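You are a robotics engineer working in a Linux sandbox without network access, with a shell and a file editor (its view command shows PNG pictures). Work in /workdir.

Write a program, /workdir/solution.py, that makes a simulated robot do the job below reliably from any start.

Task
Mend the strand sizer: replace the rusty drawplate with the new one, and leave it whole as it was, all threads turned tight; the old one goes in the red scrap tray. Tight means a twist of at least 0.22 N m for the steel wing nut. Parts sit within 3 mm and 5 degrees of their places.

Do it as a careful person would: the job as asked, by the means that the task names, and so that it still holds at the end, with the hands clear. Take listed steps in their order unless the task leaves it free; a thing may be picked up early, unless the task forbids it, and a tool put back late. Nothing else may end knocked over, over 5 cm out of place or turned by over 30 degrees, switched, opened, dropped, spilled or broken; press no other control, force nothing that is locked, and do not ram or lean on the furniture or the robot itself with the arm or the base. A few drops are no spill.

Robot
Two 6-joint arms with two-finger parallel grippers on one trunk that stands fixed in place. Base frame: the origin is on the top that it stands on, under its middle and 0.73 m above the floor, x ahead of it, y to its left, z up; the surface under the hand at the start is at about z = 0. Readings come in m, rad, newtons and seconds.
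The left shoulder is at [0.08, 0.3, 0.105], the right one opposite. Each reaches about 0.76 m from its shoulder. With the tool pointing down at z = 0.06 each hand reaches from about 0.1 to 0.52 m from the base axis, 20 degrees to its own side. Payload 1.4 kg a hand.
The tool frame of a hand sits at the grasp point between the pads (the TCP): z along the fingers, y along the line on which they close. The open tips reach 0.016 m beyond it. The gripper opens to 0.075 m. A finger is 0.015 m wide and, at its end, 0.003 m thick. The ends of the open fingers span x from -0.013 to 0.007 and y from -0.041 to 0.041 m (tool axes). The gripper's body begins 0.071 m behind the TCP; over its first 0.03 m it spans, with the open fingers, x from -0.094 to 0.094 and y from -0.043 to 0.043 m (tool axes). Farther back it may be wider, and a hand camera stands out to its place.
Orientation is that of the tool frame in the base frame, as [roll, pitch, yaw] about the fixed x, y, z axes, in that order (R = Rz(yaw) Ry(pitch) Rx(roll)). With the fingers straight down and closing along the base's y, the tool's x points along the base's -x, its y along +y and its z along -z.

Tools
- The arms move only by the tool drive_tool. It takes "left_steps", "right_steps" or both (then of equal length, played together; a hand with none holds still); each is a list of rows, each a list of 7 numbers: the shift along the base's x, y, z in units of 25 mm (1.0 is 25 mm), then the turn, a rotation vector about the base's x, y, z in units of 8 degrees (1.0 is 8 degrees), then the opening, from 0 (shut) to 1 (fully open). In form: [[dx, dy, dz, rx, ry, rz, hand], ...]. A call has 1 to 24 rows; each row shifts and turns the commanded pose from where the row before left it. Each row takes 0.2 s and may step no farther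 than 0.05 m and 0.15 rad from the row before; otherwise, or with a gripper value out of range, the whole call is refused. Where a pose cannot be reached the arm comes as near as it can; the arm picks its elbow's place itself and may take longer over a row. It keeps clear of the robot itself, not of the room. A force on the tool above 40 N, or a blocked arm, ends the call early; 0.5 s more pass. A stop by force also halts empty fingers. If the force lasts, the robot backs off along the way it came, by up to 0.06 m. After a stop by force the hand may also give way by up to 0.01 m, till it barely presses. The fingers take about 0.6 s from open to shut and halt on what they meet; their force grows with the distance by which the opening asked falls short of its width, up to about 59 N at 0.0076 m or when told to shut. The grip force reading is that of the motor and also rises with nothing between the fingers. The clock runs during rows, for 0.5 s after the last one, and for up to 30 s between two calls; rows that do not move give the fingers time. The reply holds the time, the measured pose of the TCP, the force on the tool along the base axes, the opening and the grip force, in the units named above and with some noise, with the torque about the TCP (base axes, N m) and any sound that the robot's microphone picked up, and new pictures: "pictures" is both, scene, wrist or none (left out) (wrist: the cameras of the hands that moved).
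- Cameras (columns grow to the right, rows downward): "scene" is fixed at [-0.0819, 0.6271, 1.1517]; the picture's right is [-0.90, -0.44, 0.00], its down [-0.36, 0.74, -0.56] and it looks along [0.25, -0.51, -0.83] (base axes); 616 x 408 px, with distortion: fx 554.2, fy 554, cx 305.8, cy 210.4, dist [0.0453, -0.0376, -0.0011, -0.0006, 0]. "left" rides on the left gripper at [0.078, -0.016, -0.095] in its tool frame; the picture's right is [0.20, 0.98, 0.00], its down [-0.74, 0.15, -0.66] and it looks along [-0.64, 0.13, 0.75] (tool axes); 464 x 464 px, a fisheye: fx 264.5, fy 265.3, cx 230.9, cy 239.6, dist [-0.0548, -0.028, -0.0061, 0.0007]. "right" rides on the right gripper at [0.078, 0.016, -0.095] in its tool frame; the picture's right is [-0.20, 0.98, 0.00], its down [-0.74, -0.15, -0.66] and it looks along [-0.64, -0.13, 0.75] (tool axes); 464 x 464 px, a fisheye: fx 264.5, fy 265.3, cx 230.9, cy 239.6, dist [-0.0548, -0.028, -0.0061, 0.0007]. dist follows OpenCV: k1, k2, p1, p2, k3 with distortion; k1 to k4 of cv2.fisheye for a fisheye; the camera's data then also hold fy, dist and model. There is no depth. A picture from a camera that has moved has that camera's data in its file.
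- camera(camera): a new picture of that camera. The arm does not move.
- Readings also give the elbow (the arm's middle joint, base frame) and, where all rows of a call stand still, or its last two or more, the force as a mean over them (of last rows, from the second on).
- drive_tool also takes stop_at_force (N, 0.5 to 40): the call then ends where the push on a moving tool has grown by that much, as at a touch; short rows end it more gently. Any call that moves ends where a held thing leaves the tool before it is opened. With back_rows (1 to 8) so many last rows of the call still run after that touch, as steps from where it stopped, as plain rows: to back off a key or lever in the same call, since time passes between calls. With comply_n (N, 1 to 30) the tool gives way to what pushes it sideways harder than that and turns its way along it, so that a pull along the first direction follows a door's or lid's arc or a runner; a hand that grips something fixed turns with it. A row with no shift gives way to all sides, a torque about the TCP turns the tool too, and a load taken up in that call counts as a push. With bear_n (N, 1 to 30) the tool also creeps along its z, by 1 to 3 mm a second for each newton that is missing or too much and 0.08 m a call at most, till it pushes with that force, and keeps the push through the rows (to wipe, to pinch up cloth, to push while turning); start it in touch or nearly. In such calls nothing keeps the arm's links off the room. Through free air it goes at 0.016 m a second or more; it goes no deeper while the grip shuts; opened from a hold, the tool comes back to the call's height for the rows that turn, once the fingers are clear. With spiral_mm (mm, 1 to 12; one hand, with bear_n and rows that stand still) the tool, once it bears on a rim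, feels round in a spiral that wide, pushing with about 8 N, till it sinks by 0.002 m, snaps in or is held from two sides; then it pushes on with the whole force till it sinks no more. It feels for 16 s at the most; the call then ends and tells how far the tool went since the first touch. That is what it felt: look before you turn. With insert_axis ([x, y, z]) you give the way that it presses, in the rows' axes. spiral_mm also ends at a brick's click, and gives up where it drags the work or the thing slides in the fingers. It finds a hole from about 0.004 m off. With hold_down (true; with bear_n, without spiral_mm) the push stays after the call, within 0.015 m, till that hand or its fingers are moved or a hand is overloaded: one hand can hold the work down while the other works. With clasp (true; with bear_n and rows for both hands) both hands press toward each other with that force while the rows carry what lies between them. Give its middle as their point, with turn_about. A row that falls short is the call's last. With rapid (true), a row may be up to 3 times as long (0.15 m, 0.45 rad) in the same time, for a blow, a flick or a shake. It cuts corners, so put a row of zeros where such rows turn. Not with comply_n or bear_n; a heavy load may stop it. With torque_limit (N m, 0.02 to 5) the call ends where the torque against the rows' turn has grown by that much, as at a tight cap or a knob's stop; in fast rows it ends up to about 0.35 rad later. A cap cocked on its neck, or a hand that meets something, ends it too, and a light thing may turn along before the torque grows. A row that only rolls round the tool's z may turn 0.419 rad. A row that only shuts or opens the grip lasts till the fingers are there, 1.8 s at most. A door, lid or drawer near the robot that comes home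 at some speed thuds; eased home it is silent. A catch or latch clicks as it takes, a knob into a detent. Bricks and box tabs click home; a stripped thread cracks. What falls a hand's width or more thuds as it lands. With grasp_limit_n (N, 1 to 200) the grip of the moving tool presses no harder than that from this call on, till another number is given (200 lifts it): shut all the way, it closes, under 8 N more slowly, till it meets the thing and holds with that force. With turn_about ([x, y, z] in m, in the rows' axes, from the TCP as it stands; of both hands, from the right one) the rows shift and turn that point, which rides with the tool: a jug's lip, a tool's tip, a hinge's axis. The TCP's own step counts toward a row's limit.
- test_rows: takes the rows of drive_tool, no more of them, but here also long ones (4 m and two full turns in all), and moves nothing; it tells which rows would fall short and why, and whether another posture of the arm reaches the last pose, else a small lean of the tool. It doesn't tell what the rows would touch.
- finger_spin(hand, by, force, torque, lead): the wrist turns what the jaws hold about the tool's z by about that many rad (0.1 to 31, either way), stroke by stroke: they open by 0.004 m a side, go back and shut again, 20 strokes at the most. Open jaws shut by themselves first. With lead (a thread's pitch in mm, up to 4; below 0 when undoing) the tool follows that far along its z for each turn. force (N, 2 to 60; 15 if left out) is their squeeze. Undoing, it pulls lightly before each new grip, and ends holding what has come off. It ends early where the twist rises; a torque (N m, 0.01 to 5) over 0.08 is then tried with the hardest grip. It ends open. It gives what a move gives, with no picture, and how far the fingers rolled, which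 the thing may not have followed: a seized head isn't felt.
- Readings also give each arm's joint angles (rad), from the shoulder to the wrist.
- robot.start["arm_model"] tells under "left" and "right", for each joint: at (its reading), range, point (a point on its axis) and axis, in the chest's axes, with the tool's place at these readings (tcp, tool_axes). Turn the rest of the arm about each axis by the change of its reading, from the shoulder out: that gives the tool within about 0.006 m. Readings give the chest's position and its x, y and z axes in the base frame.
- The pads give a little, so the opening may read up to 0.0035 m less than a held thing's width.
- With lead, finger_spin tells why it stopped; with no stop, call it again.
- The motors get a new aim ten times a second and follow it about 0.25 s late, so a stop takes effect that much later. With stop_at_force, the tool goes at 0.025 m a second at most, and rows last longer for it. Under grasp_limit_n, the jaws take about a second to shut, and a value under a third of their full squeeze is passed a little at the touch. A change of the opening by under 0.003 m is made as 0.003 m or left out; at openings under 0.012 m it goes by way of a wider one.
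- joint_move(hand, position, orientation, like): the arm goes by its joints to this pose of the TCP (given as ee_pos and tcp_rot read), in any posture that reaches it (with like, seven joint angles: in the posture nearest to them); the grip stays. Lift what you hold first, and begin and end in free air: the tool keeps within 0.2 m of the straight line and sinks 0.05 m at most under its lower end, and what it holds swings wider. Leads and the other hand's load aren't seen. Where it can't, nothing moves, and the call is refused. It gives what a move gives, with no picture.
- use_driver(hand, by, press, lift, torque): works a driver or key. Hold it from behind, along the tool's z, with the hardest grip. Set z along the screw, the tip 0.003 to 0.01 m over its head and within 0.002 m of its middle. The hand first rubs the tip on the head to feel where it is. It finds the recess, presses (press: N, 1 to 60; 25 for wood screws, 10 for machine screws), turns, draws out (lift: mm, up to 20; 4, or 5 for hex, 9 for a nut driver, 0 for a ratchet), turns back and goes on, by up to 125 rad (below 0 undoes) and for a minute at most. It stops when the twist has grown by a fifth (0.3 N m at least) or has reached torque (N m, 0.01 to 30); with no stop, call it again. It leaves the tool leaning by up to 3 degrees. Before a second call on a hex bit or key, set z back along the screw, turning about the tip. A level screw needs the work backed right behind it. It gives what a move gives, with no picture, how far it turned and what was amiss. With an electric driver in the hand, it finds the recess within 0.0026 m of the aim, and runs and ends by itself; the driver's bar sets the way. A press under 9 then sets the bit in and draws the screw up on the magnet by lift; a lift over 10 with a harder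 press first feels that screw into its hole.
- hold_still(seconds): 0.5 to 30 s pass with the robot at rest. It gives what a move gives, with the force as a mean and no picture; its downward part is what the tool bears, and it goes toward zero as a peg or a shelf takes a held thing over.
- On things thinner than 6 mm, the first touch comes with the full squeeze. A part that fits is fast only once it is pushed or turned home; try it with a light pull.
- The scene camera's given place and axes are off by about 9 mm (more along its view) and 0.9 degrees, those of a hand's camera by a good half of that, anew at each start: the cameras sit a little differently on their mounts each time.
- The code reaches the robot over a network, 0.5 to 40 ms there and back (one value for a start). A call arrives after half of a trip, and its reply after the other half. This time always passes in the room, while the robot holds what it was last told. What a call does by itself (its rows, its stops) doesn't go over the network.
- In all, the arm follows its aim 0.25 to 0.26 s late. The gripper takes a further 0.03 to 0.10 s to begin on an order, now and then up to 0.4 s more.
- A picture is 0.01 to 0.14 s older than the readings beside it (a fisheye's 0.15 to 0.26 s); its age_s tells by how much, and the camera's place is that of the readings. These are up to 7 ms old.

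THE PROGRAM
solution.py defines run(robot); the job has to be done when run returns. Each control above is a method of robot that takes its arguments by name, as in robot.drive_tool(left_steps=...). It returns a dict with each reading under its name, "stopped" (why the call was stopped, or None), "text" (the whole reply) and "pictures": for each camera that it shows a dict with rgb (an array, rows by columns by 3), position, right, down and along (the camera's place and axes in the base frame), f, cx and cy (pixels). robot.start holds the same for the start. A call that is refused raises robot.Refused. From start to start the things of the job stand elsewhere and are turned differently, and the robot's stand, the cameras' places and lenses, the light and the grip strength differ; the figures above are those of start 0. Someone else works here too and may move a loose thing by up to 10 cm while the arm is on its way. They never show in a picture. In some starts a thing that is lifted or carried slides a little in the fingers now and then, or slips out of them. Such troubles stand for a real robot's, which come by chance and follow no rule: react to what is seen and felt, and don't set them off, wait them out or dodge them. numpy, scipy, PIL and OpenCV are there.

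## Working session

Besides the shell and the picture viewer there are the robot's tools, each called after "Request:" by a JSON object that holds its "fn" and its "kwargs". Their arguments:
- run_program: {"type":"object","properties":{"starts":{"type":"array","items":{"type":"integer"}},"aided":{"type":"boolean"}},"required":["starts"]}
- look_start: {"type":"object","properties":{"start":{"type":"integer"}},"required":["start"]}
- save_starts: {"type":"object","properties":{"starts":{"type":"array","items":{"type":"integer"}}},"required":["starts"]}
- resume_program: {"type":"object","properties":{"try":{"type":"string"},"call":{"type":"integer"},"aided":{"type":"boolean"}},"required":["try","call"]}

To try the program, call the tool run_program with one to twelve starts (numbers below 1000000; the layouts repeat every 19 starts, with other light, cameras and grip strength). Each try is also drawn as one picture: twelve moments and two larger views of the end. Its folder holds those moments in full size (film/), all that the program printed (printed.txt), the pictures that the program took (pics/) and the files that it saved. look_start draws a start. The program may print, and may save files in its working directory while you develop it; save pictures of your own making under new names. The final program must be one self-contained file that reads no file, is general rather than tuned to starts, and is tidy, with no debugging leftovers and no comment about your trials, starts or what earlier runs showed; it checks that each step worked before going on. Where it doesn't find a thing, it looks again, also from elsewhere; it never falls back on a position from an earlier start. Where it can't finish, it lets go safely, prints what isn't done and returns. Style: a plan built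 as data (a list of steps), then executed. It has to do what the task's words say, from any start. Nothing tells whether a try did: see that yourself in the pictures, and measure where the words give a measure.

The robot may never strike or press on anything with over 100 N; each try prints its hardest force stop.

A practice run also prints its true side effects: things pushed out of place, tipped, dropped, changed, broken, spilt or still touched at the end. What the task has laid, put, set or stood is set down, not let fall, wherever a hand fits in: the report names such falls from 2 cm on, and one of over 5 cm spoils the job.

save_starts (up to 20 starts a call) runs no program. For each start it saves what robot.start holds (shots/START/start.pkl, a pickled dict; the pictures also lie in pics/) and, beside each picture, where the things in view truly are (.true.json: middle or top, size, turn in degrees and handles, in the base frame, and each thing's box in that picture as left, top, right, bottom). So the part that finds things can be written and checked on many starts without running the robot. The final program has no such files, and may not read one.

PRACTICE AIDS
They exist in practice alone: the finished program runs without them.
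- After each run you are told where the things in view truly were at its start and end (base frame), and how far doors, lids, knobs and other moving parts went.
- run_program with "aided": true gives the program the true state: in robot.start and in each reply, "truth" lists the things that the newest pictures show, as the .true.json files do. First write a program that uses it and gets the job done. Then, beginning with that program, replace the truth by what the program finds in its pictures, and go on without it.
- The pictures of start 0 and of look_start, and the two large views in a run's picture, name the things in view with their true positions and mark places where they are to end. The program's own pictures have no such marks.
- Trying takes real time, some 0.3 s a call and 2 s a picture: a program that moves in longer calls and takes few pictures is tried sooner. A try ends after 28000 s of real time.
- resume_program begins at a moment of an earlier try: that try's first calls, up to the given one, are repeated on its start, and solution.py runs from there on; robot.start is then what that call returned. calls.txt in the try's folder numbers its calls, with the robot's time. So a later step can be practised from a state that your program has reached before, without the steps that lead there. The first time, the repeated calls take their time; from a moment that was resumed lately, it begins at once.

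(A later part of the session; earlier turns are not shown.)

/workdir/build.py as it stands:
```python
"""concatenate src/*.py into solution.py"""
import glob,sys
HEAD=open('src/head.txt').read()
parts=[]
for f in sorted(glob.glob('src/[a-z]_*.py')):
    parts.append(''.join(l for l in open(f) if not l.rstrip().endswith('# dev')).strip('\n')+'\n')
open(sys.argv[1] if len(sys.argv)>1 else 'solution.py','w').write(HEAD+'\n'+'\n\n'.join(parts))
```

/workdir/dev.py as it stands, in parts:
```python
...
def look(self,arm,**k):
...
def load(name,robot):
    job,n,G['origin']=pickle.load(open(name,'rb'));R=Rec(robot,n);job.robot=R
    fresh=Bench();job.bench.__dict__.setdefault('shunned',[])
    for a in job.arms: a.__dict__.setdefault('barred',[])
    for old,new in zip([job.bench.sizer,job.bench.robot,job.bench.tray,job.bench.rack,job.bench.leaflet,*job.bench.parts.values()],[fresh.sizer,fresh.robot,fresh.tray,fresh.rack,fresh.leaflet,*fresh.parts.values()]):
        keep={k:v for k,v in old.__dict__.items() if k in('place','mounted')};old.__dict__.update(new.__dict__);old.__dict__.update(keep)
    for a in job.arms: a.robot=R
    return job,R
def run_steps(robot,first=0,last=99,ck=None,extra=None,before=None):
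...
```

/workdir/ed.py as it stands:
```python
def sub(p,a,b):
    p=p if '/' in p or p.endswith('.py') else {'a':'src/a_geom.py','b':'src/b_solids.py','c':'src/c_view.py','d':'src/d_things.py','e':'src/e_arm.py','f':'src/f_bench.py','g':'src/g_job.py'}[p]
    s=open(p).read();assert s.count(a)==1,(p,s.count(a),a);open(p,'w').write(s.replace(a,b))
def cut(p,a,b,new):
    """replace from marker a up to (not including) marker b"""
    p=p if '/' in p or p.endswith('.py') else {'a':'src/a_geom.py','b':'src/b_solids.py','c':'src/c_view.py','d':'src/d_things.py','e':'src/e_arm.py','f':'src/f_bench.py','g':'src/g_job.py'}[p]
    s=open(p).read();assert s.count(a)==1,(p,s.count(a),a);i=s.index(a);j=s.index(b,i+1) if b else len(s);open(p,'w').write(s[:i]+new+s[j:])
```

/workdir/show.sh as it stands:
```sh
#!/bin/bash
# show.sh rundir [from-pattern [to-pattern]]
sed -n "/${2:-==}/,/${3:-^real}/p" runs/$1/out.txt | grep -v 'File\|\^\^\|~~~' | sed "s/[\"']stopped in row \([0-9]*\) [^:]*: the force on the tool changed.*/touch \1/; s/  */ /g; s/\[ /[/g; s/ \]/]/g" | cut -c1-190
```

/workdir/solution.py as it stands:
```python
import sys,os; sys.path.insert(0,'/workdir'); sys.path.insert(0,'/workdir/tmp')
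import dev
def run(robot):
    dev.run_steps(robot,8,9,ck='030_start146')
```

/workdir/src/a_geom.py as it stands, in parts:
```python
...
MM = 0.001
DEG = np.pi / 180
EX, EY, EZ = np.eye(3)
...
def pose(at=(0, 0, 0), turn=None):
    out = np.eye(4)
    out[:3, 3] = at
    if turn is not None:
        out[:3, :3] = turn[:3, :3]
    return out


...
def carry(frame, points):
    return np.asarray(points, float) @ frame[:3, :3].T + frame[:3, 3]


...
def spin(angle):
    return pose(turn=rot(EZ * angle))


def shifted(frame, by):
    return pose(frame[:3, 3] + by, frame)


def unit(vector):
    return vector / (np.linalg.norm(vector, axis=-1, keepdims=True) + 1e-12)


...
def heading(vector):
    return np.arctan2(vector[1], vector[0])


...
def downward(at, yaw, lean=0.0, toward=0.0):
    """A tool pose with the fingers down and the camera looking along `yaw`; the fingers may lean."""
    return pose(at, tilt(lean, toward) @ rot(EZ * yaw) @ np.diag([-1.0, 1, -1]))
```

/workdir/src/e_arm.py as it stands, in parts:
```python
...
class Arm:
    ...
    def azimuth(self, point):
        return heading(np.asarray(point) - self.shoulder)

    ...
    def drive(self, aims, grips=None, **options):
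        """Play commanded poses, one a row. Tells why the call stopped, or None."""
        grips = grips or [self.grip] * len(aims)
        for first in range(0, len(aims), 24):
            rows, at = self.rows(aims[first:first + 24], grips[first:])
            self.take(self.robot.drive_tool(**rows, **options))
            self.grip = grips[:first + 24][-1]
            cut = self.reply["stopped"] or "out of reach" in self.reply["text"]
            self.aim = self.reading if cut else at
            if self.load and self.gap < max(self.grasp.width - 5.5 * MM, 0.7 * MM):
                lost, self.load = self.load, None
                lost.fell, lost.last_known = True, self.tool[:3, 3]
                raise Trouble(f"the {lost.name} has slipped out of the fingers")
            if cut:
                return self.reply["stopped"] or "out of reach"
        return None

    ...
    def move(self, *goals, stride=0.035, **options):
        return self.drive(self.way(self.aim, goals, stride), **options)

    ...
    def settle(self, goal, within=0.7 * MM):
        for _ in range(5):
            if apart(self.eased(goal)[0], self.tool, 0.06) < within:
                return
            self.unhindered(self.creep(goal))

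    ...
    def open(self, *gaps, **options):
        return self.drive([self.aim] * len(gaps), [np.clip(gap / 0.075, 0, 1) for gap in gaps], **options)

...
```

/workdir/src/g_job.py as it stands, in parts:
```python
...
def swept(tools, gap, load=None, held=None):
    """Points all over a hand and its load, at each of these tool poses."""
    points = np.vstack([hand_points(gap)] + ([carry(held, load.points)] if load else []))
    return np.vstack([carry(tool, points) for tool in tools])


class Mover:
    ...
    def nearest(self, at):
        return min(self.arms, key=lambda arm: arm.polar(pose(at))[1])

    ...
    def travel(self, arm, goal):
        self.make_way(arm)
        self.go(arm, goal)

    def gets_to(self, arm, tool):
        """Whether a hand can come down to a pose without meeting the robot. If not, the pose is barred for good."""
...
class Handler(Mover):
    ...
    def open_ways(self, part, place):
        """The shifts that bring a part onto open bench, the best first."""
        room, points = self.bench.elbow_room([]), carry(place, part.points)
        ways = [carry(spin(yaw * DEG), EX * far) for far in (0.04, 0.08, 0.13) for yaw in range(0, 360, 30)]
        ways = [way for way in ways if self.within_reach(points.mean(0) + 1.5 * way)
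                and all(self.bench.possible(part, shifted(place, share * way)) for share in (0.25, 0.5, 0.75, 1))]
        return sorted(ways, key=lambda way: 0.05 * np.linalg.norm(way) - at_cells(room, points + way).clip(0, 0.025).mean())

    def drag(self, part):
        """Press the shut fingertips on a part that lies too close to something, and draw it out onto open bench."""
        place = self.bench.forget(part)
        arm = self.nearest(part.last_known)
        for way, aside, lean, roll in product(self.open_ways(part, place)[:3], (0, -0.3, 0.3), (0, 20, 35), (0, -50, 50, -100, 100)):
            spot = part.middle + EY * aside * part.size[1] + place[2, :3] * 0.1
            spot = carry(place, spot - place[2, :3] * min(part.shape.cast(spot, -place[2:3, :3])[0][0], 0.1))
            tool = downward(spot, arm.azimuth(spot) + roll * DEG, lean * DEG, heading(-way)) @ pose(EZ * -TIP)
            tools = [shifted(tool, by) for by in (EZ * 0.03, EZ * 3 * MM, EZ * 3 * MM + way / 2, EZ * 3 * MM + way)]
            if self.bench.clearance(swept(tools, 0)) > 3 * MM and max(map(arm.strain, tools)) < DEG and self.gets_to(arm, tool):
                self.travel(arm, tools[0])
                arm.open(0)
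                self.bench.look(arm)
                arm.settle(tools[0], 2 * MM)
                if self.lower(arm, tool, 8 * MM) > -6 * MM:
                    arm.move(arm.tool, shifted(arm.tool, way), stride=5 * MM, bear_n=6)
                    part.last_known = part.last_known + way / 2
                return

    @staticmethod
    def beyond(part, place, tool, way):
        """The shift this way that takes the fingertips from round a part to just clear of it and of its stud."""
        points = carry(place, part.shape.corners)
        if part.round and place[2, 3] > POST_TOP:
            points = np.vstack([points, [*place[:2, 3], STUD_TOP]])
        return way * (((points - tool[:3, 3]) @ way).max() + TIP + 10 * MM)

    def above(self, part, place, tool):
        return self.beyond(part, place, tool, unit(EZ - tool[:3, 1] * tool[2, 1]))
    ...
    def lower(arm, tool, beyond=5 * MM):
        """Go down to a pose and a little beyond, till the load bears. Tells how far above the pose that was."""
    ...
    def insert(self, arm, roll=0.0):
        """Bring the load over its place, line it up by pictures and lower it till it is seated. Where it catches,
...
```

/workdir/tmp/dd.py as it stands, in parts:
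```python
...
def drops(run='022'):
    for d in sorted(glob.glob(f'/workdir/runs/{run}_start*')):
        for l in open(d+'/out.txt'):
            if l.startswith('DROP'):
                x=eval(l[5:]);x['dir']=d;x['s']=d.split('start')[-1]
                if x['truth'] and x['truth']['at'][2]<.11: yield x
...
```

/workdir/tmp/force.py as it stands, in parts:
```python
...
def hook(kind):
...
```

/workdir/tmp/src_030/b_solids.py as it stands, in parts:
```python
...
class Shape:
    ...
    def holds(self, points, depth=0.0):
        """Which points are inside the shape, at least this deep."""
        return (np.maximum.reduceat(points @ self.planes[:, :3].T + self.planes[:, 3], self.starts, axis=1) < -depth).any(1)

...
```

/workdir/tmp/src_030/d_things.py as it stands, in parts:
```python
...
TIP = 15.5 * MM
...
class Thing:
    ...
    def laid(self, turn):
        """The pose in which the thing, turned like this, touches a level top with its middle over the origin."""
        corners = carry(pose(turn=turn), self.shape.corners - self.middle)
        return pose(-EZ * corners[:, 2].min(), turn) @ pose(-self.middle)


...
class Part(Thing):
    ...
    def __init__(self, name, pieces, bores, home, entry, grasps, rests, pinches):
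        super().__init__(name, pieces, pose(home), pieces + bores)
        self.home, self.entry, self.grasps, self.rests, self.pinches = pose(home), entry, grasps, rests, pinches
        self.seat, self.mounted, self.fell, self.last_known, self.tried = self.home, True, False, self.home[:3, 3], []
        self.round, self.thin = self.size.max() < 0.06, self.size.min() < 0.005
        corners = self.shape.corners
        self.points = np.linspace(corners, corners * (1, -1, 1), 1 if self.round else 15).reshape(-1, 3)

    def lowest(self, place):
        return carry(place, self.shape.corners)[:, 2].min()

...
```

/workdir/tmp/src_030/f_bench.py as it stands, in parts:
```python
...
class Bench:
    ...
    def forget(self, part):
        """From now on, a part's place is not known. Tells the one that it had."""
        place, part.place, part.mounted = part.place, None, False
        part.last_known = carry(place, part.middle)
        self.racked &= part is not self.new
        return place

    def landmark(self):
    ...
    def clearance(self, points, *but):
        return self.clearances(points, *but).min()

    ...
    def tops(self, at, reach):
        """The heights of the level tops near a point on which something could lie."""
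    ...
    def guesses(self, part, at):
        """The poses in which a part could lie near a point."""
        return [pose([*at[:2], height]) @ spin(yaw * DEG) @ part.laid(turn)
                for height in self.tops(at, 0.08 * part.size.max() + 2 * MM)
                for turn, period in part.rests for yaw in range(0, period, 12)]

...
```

```bash
cd /workdir; ./show.sh 032_start146 | grep -v "^ go\|oddities" | head -90
```

```text
== 8 put_on clamp bar call 292 t=0 real 0
 choose #292 t=0 None
 open_ways #292 t=0 [[-40.0, 0.0], [-35.0, 20.0], [-20.0, -35.0], [-20.0, 35.0]]
 gets_to #293 t=0 right True [-73.92 58.59 22.07] roll -51 lean 20
 look 297 right tool [-72.2 56.82 52.32] located False jump [0. 0. 0. 0. 0. 0.]
 settle #298 t=517.1 miss 0.8 tool [-74.14 58.86 51.56] roll -51 lag [1.6 -1.5 -0.8] F [0.4 -0.19 0.] Tz 0.00 gap 0.0
 ! 299 [touch 4
 lower #299 t=519.0 above 11.9 tool [-75.19 58.6 33.96] roll -51 lag [0. 0. 0.] F [0.1 -0.1 5.1] Tz -0.02 gap 0.0
 drag #300 t=521.5 tool [-111.04 58.9 28.27] roll -60 lag [4.2 0.3 -5.8] F [-0.01 0.4 -1.] Tz 0.02 gap 0.0
Trouble: no hand gets at the clamp bar
 look 306 right tool [-67.04 63.73 158.69] located True jump [-0.15 0.36 -0.17 0.04 0.03 0.01]
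 truth [('clamp bar', -68, 58, 8, -92.0, 0)]
 look 309 right tool [-81.24 76.69 164.68] located True jump [-0.03 -0.47 -0.42 -0.11 0.06 -0.54]
 look 313 right tool [-118.88 27.27 165.64] located True jump [-0.01 0.11 0.52 0.06 -0.04 0.13]
 look 317 right tool [-45.8 58.11 137.01] located True jump [-0.42 0.44 0.62 0.05 -0.01 0.25]
 look 320 right tool [-54.78 74.13 146.34] located True jump [0.74 -0.42 -0.65 -0.06 -0.08 -0.74]
 look 323 right tool [-97.14 27.62 136.78] located True jump [0.04 -0.26 -0.33 -0.11 -0.06 0.06]
 identify #323 t=551.2 clamp bar near [-66.14 57.4 0.] True merit 1.71 [-68.14 58.27 -0.52] tilt 0
 choose #323 t=551.2 None
 open_ways #323 t=551.2 [[-40.0, 0.0], [-35.0, 20.0], [-20.0, 35.0], [-20.0, -35.0]]
 gets_to #324 t=551.2 right True [-73.44 58.27 22.05] roll -51 lean 20
 look 328 right tool [-75.15 57.76 51.77] located False jump [0. 0. 0. 0. 0. 0.]
 settle #328 t=570.0 miss 1.9 tool [-75.15 57.76 51.77] roll -51 lag [-1.8 -0.7 -0.5] F [-0.81 0.79 0.1] Tz 0.01 gap 0.0
 ! 329 [touch 4
 lower #329 t=573.3 above 12.2 tool [-73.43 58.52 34.21] roll -51 lag [0. 0. 0.] F [-0.69 -0.71 3.6] Tz -0.01 gap 0.0
 drag #330 t=575.8 tool [-91.09 60.54 34.27] roll -55 lag [22.4 2. 0.1] F [3.2 0.04 13.8] Tz 0.01 gap 0.0
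Trouble: no hand gets at the clamp bar
 look 336 right tool [-65.1 62.71 158.73] located True jump [-0.34 0.31 -0.28 0.02 0.08 0.11]
 truth [('clamp bar', -81, 60, 8, -89.0, 0)]
 look 339 right tool [-81.86 77.19 164.55] located True jump [0.44 -0.3 -0.37 -0.05 -0.02 -0.6]
 look 343 right tool [-118.92 27.17 165.18] located True jump [-0.44 0.3 -0. 0.01 0.03 0.27]
 look 347 right tool [-59.31 63.58 136.26] located True jump [-1.11 -0.12 0.17 -0.1 0.14 0.3]
 look 349 right tool [-70.14 77.86 135.91] located True jump [0.81 -0.08 -0.44 0.01 -0.07 -0.49]
 look 353 right tool [-109.57 29.98 135.64] located True jump [-0.08 0.33 0.67 0.08 -0.05 0.22]
 identify #353 t=606.5 clamp bar near [-78.79 58.73 0.] True merit 1.72 [-80.65 59.73 -0.65] tilt 0
 gets_to #354 t=606.5 right True [-80.65 59.73 18.85] roll 22 lean 0
 choose #354 t=606.5 clamp bar right [0. 0. 19.5] w 34/55 makeshift 0.00 lean 0 roll 22
 look 359 right tool [-82.28 60.85 40.81] located True jump [-0.02 -0.69 -1.02 -0.15 0.05 0.11]
 follow #359 t=626.2 clamp bar True [-80.84 59.7 -0.16 0. -0. 1.01]
 settle #359 t=626.2 miss 2.0 tool [-82.28 60.85 40.81] roll 22 lag [-1.7 1.8 1.1] F [0.59 1.11 0.6] Tz -0.02 gap 55.1
 look 361 right tool [-81.05 58.73 21.73] located True jump [-0.2 -0.03 -0.06 -0.01 0.02 0.02]
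 follow #361 t=628.1 clamp bar True [-80.67 59.81 0.13 -0. -0. 0.99]
 settle #362 t=629.3 miss 0.9 tool [-80.71 60.4 19.] roll 22 lag [-1.8 1.3 0.7] F [1.18 1.72 -0.5] Tz -0.02 gap 55.1
 grip #363 t=630.6 tool [-80.81 60.21 18.93] roll 22 lag [-1.9 1.1 0.6] F [-0.49 -0.61 -0.1] Tz -0.03 gap 33.0
 look 365 right tool [-80.45 59.67 43.14] located True jump [-0.09 -1.14 -1.15 -0.23 0.05 0.01]
 felt True held [0.1 -0.13 18.76] change [0.02 0.36 0.03 -0.26 -0.04 0.06] at [-80.32 59.59 24.37 -0.41 0.01 1.06]
 truth [('clamp bar', -79, 61, 33, -89.0, 0)]
 lift #365 t=632.2 tool [-80.45 59.67 43.14] roll 22 lag [-1.5 1.6 -0.2] F [-0.4 0.19 -1.2] Tz 0.01 gap 33.0
 look 368 right tool [-1.92 0.49 152.64] located True jump [-0.83 0.56 -0.06 0.1 0.15 0.01]
 felt True held [0.23 -0.08 18.84] change [-0.05 -0.13 -0.08 0.23 0.07 0.07] at [-1.83 0.35 133.8 0.07 0.07 -0.31]
 truth [('clamp bar', -1, 0, 143, -90.0, 0)]
 settle #370 t=637.3 miss 0.5 tool [-0.47 0.46 150.97] roll 46 lag [-1.9 1.2 -0.2] F [-0.11 0.8 -0.7] Tz -0.02 gap 33.0
 look 371 right tool [-0.09 0.42 151.02] located True jump [0.38 -0.04 0.05 -0.02 -0.09 0.1]
 felt True held [0.24 -0.06 18.89] change [-0.01 -0.01 -0.05 0.01 0.05 -0.] at [0.01 0.23 132.13 -0.06 0.02 0.08]
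 truth [('clamp bar', 0, 0, 141, -90.0, 0)]
 settle #372 t=638.4 miss 0.3 tool [-0.26 0.38 147.84] roll 46 lag [-2.1 1.4 -0.3] F [-0.2 0.3 -0.4] Tz -0.02 gap 33.0
 lower #373 t=639.9 above -1.9 tool [0.89 0.29 137.97] roll 46 lag [-1.1 1.5 -0.3] F [0.29 0.7 0.1] Tz -0.00 gap 33.0
 ! 375 [touch 6
 lower #375 t=643.6 above -0.6 tool [-0.16 -0.4 98.26] roll 46 lag [0. 0. 0.] F [-0.79 -1.01 0.4] Tz 0.00 gap 33.0
 release #378 t=646.3 tool [-0.37 -1.1 121.13] roll 46 lag [-0.1 -0.7 -0.3] F [-0.8 -0.31 -1.] Tz 0.01 gap 54.6
 look 379 right tool [-0.24 -1.16 120.38] located True jump [0.12 -0.06 -0.76 -0.03 -0.04 -0.06]
 truth [('clamp bar', 0, -1, 88, -90.0, 0)]
 seated #379 t=646.3 clamp bar True [0.14 -0.78 79.64 -0. -0. 0.08]
real 357.55318689346313 cpu 49.066640744
```

```bash
cd /workdir && cat > tmp/q.py <<'E'
import pickle,sys,numpy as np
np.set_printoptions(precision=3,suppress=True,linewidth=200)
log=pickle.load(open(f'runs/032_start146/log.pkl','rb'))
for i,(n,k,r) in enumerate(log):
    if 'bear_n' in k:
        print(i+292,np.array(k['right_steps']).sum(0),len(k['right_steps']))
        for j in (i-1,i,i+1,i+2):
            r=log[j][2];print('   ',r['clock'],np.array(r['right_ee_pos']),np.array(r['right_tcp_rot']),r['right_wrist_force'],r['stopped'])
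        print(log[i][2]['text'])
E
python3 tmp/q.py
```

```text
300 [-1.636  0.008  0.004  0.006  0.021  0.002  0.   ] 10
    519.0 [ 0.152 -0.077  0.036] [-3.054  0.34  -2.824] [0.1, -0.1, 5.1] stopped in row 4 (right hand): the force on the tool changed by as much as was asked; the commanded pose now lies on the row's line, as far along as the tool got
    521.5 [ 0.116 -0.076  0.031] [-3.049  0.351 -2.824] [0.0, 0.4, -1.0] None
    522.4 [ 0.115 -0.076  0.031] [-3.054  0.344 -2.826] [-0.2, -0.2, -1.1] None
    523.5 [ 0.118 -0.074  0.075] [-3.053  0.344 -2.829] [-0.4, -0.7, -0.7] None
clock: 521.5
left_ee_pos: [0.2708, 0.3316, 0.164]
left_tcp_rot: [-3.119, 0.038, -2.958]
left_wrist_force: [0.8, -0.5, 0.9]
left_ft_torque: [-0.01, 0.01, -0.01]
left_finger_gap: 0.0749
left_finger_force: 0.1
left_joint angles: [-0.169, -0.082, 0.0, 1.742, 1.442, 1.548, 0.014]
left_elbow: [0.058, 0.3001, 0.3681]
right_ee_pos: [0.1158, -0.0763, 0.0306]
right_tcp_rot: [-3.049, 0.351, -2.824]
right_wrist_force: [0.0, 0.4, -1.0]
right_ft_torque: [0.02, -0.05, 0.02]
right_finger_gap: 0.0
right_finger_force: 46.3
right_joint angles: [1.417, -0.091, 0.0, 2.278, 0.876, 1.925, 1.103]
right_elbow: [0.0591, -0.3039, 0.3678]
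right joints allow a turn about the tool's z of: [0.524, -1.396]
chest position: [-0.0002, 0.0002, 0.1051]
chest axes: [[1.0, 0.0, 0.0], [0.0, 1.0, 0.0], [0.0, 0.0, 1.0]]
330 [-1.632  0.008  0.004  0.006  0.021  0.002  0.   ] 10
    573.3 [ 0.154 -0.077  0.036] [-3.061  0.342 -2.829] [-0.7, -0.7, 3.6] stopped in row 4 (right hand): the force on the tool changed by as much as was asked; the commanded pose now lies on the row's line, as far along as the tool got
    575.8 [ 0.136 -0.075  0.036] [-3.021  0.443 -2.815] [3.2, 0.0, 13.8] None
    576.7 [ 0.131 -0.082  0.037] [-2.993  0.412 -2.795] [1.1, -1.8, 18.0] None
    578.1 [ 0.134 -0.082  0.081] [-2.99   0.407 -2.796] [-0.6, -0.7, -1.3] None
clock: 575.8
left_ee_pos: [0.2704, 0.3314, 0.1642]
left_tcp_rot: [-3.119, 0.038, -2.958]
left_wrist_force: [0.6, 0.7, 0.6]
left_ft_torque: [0.03, 0.01, -0.02]
left_finger_gap: 0.0749
left_finger_force: 0.1
left_joint angles: [-0.169, -0.084, 0.0, 1.744, 1.442, 1.548, 0.014]
left_elbow: [0.058, 0.3001, 0.3681]
right_ee_pos: [0.1358, -0.0748, 0.0365]
right_tcp_rot: [-3.021, 0.443, -2.815]
right_wrist_force: [3.2, 0.0, 13.8]
right_ft_torque: [0.0, -0.14, 0.01]
right_finger_gap: 0.0
right_finger_force: 45.7
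right_joint angles: [1.401, -0.101, 0.0, 2.274, 0.859, 2.018, 1.077]
right_elbow: [0.059, -0.307, 0.3681]
right joints allow a turn about the tool's z of: [0.524, -1.396]
chest position: [-0.0002, 0.0002, 0.1051]
chest axes: [[1.0, 0.0, 0.0001], [0.0, 1.0, 0.0], [-0.0001, 0.0, 1.0]]
```

```bash
cd /workdir && python3 - <<'E'
import sys;sys.path.insert(0,'/workdir')
from ed import *
cut('g','''    def drag(self, part):''','''    @staticmethod
    def beyond(''','''    def drag(self, part):
        """Press the shut fingertips on a part that lies too close to something, and draw it out onto open bench."""
        place = self.bench.forget(part)
        arm = self.nearest(part.last_known)
        for way, aside, lean, roll in product(self.open_ways(part, place)[:3], (0, -0.3, 0.3), (0, 20, 35), (0, -50, 50, -100, 100)):
            plumb = part.middle + EY * aside * part.size[1] + np.outer(np.arange(-20, 60) * MM, place[2, :3])
            top = carry(place, plumb[np.flatnonzero(part.shape.holds(plumb)).max(initial=20)])
            tool = downward(top, arm.azimuth(top) + roll * DEG, lean * DEG, heading(-way)) @ pose(EZ * -TIP)
            tools = [shifted(tool, by) for by in (EZ * 0.03, EZ * 3 * MM, EZ * 3 * MM + way / 2, EZ * 3 * MM + way)]
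            if self.bench.clearance(swept(tools, 0)) > 3 * MM and max(map(arm.strain, tools)) < DEG and self.gets_to(arm, tool):
                self.travel(arm, tools[0])
                arm.open(0)
                self.bench.look(arm)
                arm.settle(tools[0], 2 * MM)
                if self.lower(arm, tool, 8 * MM) > -6 * MM:
                    arm.drive([arm.aim] * 6 + arm.way(arm.aim, [shifted(arm.tool, way + unit(way) * 0.01)], 4 * MM), bear_n=6)
                    part.last_known = part.last_known + way / 2
                arm.move(shifted(arm.tool, EZ * 0.04), stride=0.015)
                return

''')
E
cat > tmp/stub.py <<'E'
import sys,os; sys.path.insert(0,'/workdir'); sys.path.insert(0,'/workdir/tmp')
import dev, drops
S={134:(7,),135:(7,11),140:(7,12),146:(5,),163:(7,),165:(7,),138:(7,8),139:(6,7),143:(7,10),145:(5,7),147:(6,8),149:(7,9)}
def run(robot):
    s=int(os.getcwd().split('start')[-1])
    dev.run_steps(robot,0,99,before=drops.hook({k:'drop' for k in S[s]},s))
E
```

```text
(no output)
```

Request:
{"fn": "resume_program", "kwargs": {"try": "030_start146", "call": 292, "aided": true}}

```text
start 146: the program ran to its end; ended at 615 s after 77 calls; force stops 0; side effects: none; picture: runs/033_start146/film.png
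truly, at the start (base frame, m): new drawplate middle [0.23, -0.39, 0.034], turned -90.0 degrees; green clamp bar middle [0.23, -0.14, 0.088], turned -90.0 degrees; brass collar middle [0.23, -0.066, 0.103], turned -90.0 degrees; brass collar middle [0.23, -0.214, 0.103], turned -90.0 degrees; steel wing nut middle [0.23, -0.066, 0.122], turned -90.0 degrees; steel wing nut middle [0.23, -0.214, 0.122], turned -90.0 degrees; rusty drawplate middle [0.23, -0.14, 0.052], turned -90.0 degrees; sizer scrap top [0.25, 0.12, 0.004], turned -90.0 degrees; leaflet middle [0.497, -0.22, 0.133], turned -79.0 degrees; red scrap tray middle [0.25, 0.12, 0.015], turned -90.0 degrees; narrow key stave middle [0.335, 0.62, 0.073], turned 180.0 degrees
truly, at the end (base frame, m): new drawplate middle [0.23, -0.14, 0.052], turned -90.0 degrees; green clamp bar middle [0.23, -0.141, 0.088], turned 90.0 degrees; steel wing nut middle [0.142, 0.088, 0.012], turned -27.0 degrees; steel wing nut middle [0.33, -0.221, 0.012], turned 90.0 degrees; rusty drawplate middle [0.229, 0.119, 0.005], turned -94.0 degrees; sizer scrap top [0.25, 0.12, 0.004], turned -90.0 degrees; red scrap tray middle [0.25, 0.12, 0.015], turned -90.0 degrees; leaflet middle [0.497, -0.22, 0.133], turned -79.0 degrees; narrow key stave middle [0.335, 0.62, 0.073], turned 180.0 degrees; narrow key stave middle [0.335, 0.715, 0.073], turned 180.0 degrees
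```

```bash
cd /workdir; ./show.sh 033_start146 | grep -v "^ go\|oddities\|^ look" | head -40
```

```text
== 8 put_on clamp bar call 292 t=0 real 0
 choose #292 t=0 None
 open_ways #292 t=0 [[-40.0, 0.0], [-35.0, 20.0], [-20.0, -35.0], [-20.0, 35.0]]
 gets_to #293 t=0 right True [-68.62 58.59 31.01] roll 0 lean 0
 settle #298 t=513.7 miss 1.9 tool [-69.19 58.49 59.19] roll -0 lag [-0.5 0.3 -1.4] F [0.19 0.6 0.2] Tz 0.02 gap 0.0
 ! 300 [touch 5
 lower #300 t=517.2 above 2.2 tool [-68.77 57.99 33.22] roll 0 lag [0. 0. 0.] F [-0.38 -1.61 -0.3] Tz 0.01 gap 0.0
 drag #302 t=522.7 tool [-110.93 58.71 71.31] roll -9 lag [1. 1.5 -2.4] F [0.09 0.9 -0.7] Tz 0.01 gap 0.0
Trouble: no hand gets at the clamp bar
 truth [('clamp bar', -100, 57, 8, -100.0, 0)]
 identify #324 t=553.1 clamp bar near [-98.65 56.52 0.] True merit 1.66 [-100.09 56.57 -0.54] tilt 0
 gets_to #325 t=553.1 right True [-100.09 56.57 18.96] roll 7 lean 10
 choose #325 t=553.1 clamp bar right [0. 0. 19.5] w 34/55 makeshift 0.00 lean 10 roll 7
 follow #330 t=572.7 clamp bar True [-101.08 55.98 0.01 -0. -0. 170.26]
 settle #331 t=574.0 miss 0.8 tool [-100.95 56.48 40.94] roll 7 lag [-0.2 0.5 -1.5] F [0.4 0.21 0.1] Tz -0.00 gap 54.6
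 follow #333 t=575.3 clamp bar True [-101.5 56.1 0.78 -0. -0. 170.38]
 settle #334 t=576.4 miss 0.6 tool [-101.2 55.84 19.82] roll 7 lag [-0.1 -0.2 -1.3] F [-0.88 -1.61 1.2] Tz 0.03 gap 54.6
 grip #335 t=577.7 tool [-100.99 56.34 19.82] roll 7 lag [0.1 0.3 -1.3] F [0.38 1.61 2.9] Tz -0.03 gap 33.3
 felt True held [-2.88 -0. 18.7] change [-0.48 0.06 0.12 0.26 -0.06 -0.11] at [-100.85 55.87 25.96 0.13 0.25 170.24]
 truth [('clamp bar', -99, 57, 32, -100.0, 0)]
 lift #337 t=579.3 tool [-100.81 56.23 44.87] roll 7 lag [0.3 0.3 -2.1] F [0.81 -0.39 -1.5] Tz -0.01 gap 33.3
 felt True held [-2.99 -0.2 18.77] change [-0.2 -0.09 -0.09 -0.3 -0.01 0.18] at [0.11 -1.38 133.63 -0.77 -0.67 0.84]
 truth [('clamp bar', 0, -1, 143, 90.0, 1)]
 settle #344 t=590.1 miss 0.8 tool [0.78 0.13 151.28] roll -134 lag [0.8 -0.4 -1.7] F [-0.39 -0.71 -1.6] Tz -0.01 gap 33.3
 felt True held [-2.93 -0.21 18.83] change [-0.01 0.07 -0.05 -0.16 0.04 0.05] at [0.71 0.74 132.23 0.56 -0.53 0.25]
 truth [('clamp bar', 1, 0, 142, 90.0, 1)]
 settle #346 t=591.1 miss 0.6 tool [-0.02 -0.6 148.49] roll -134 lag [0.5 -0.6 -1.3] F [0.4 0.21 0.8] Tz -0.01 gap 33.3
 lower #348 t=593.2 above 0.5 tool [0.41 0.69 140.53] roll -135 lag [0.3 0.8 0.6] F [0.33 -2.3 6.] Tz 0.03 gap 33.3
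 ! 349 [touch 4
 lower #349 t=594.9 above 22.7 tool [-0.76 -0.14 121.8] roll -134 lag [0. 0. 0.] F [-0.96 -2.81 3.8] Tz 0.01 gap 33.3
 felt 1 held [-1.91 -0.22 18.09] change [-0. 0.87 0.91 4.82 0.27 0.04] at [1.16 0.77 135.26 5.15 -0.22 -0.03]
 truth [('clamp bar', 1, 0, 145, 90.0, 5)]
 settle #356 t=602.2 miss 1.5 tool [-0.99 -0.19 149.43] roll -134 lag [-4.2 -3.4 -3.2] F [-1.68 -1.62 2.1] Tz -0.09 gap 33.3
 felt 1 held [-2.63 -0.15 19.55] change [0.07 -0.58 -1.51 -6.43 -0.56 -0.8] at [4. 3.88 130.79 8.18 -15.36 -1.83]
 truth [('clamp bar', 1, 1, 140, 89.0, 16)]
 settle #361 t=606.3 miss 0.5 tool [0.34 -1.67 149.03] roll -133 lag [0.7 -1.2 -1.] F [0.19 0.4 -1.2] Tz 0.02 gap 33.3
 lower #363 t=608.3 above -1.8 tool [0.48 -1.21 138.92] roll -133 lag [1.1 -0.8 0.1] F [-0.59 -0.51 -0.5] Tz 0.02 gap 33.3
 ! 365 [touch 6
 lower #365 t=612.0 above 0.3 tool [-0.49 0.11 100.01] roll -133 lag [0. 0. 0.] F [-0.59 -1.11 -1.4] Tz 0.02 gap 33.3
 release #368 t=615.0 tool [1.63 -2.06 121.83] roll -133 lag [1.6 -1.6 -0.1] F [0.52 -1.19 0.2] Tz -0.02 gap 55.4
```

```bash
cd /workdir && grep -n "last_known" src/*.py dev.py drops.py | cut -c1-170; python3 - <<'E'
import sys;sys.path.insert(0,'/workdir')
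from ed import *
sub('d','''        self.seat, self.mounted, self.fell, self.last_known, self.tried = self.home, True, False, self.home[:3, 3], []
''','''        self.seat, self.mounted, self.fell, self.last_place, self.tried = self.home, True, False, self.home, []
''')
sub('d','''    def lowest(self, place):''','''    last_known = property(lambda self: carry(self.last_place, self.middle))

    def lowest(self, place):''')
sub('e','lost.fell, lost.last_known = True, self.tool[:3, 3]','lost.fell, lost.last_place = True, self.tool @ self.held')
sub('f','''        place, part.place, part.mounted = part.place, None, False
        part.last_known = carry(place, part.middle)
        self.racked &= part is not self.new
        return place
''','''        part.last_place, part.place, part.mounted = part.place, None, False
        self.racked &= part is not self.new
        return part.last_place
''')
sub('f','''        """The poses in which a part could lie near a point."""
        return [pose([*at[:2], height]) @ spin(yaw * DEG) @ part.laid(turn)
                for height in self.tops(at, 0.08 * part.size.max() + 2 * MM)
                for turn, period in part.rests for yaw in range(0, period, 12)]''','''        """The poses in which a part could lie near a point. Of those that look alike, it is the least turned one."""
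        before = heading(part.last_place[:3, 1]) - np.pi / 2
        return [pose([*at[:2], height]) @ spin(before + (yaw - period / 2) * DEG) @ part.laid(turn)
                for height in self.tops(at, 0.08 * part.size.max() + 2 * MM)
                for turn, period in part.rests for yaw in range(0, period, 12)]''')
sub('g','part.last_known = part.last_known + way / 2','part.last_place = shifted(place, 0.7 * way)')
E
sed -i "s/keep={k:v for k,v in old.__dict__.items() if k in('place','mounted')};/keep={k:v for k,v in old.__dict__.items() if k in('place','mounted','last_place')};old.__dict__.pop('last_known',0);/" dev.py
cp tmp/stub.py solution.py; python3 build.py tmp/b.py && python3 -c "import sys;sys.path.insert(0,'tmp');import b"
```

```text
src/d_things.py:126:        self.seat, self.mounted, self.fell, self.last_known, self.tried = self.home, True, False, self.home[:3, 3], []
src/e_arm.py:209:                lost.fell, lost.last_known = True, self.tool[:3, 3]
src/f_bench.py:91:        part.last_known = carry(place, part.middle)
src/g_job.py:159:        yield self.close_views(np.r_[part.last_known[:2], 0.06], part.size.max())
src/g_job.py:160:        for arm in sorted(self.arms, key=lambda arm: arm is not self.nearest(part.last_known)):
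src/g_job.py:168:        if np.linalg.norm((part.last_known - seat[:3, 3])[:2]) > 0.04:
src/g_job.py:181:            oddities = [(area / (0.1 + np.linalg.norm((at - part.last_known)[:2])), at) for view in views
src/g_job.py:254:        arm = self.nearest(part.last_known)
src/g_job.py:267:                    part.last_known = part.last_known + way / 2
```

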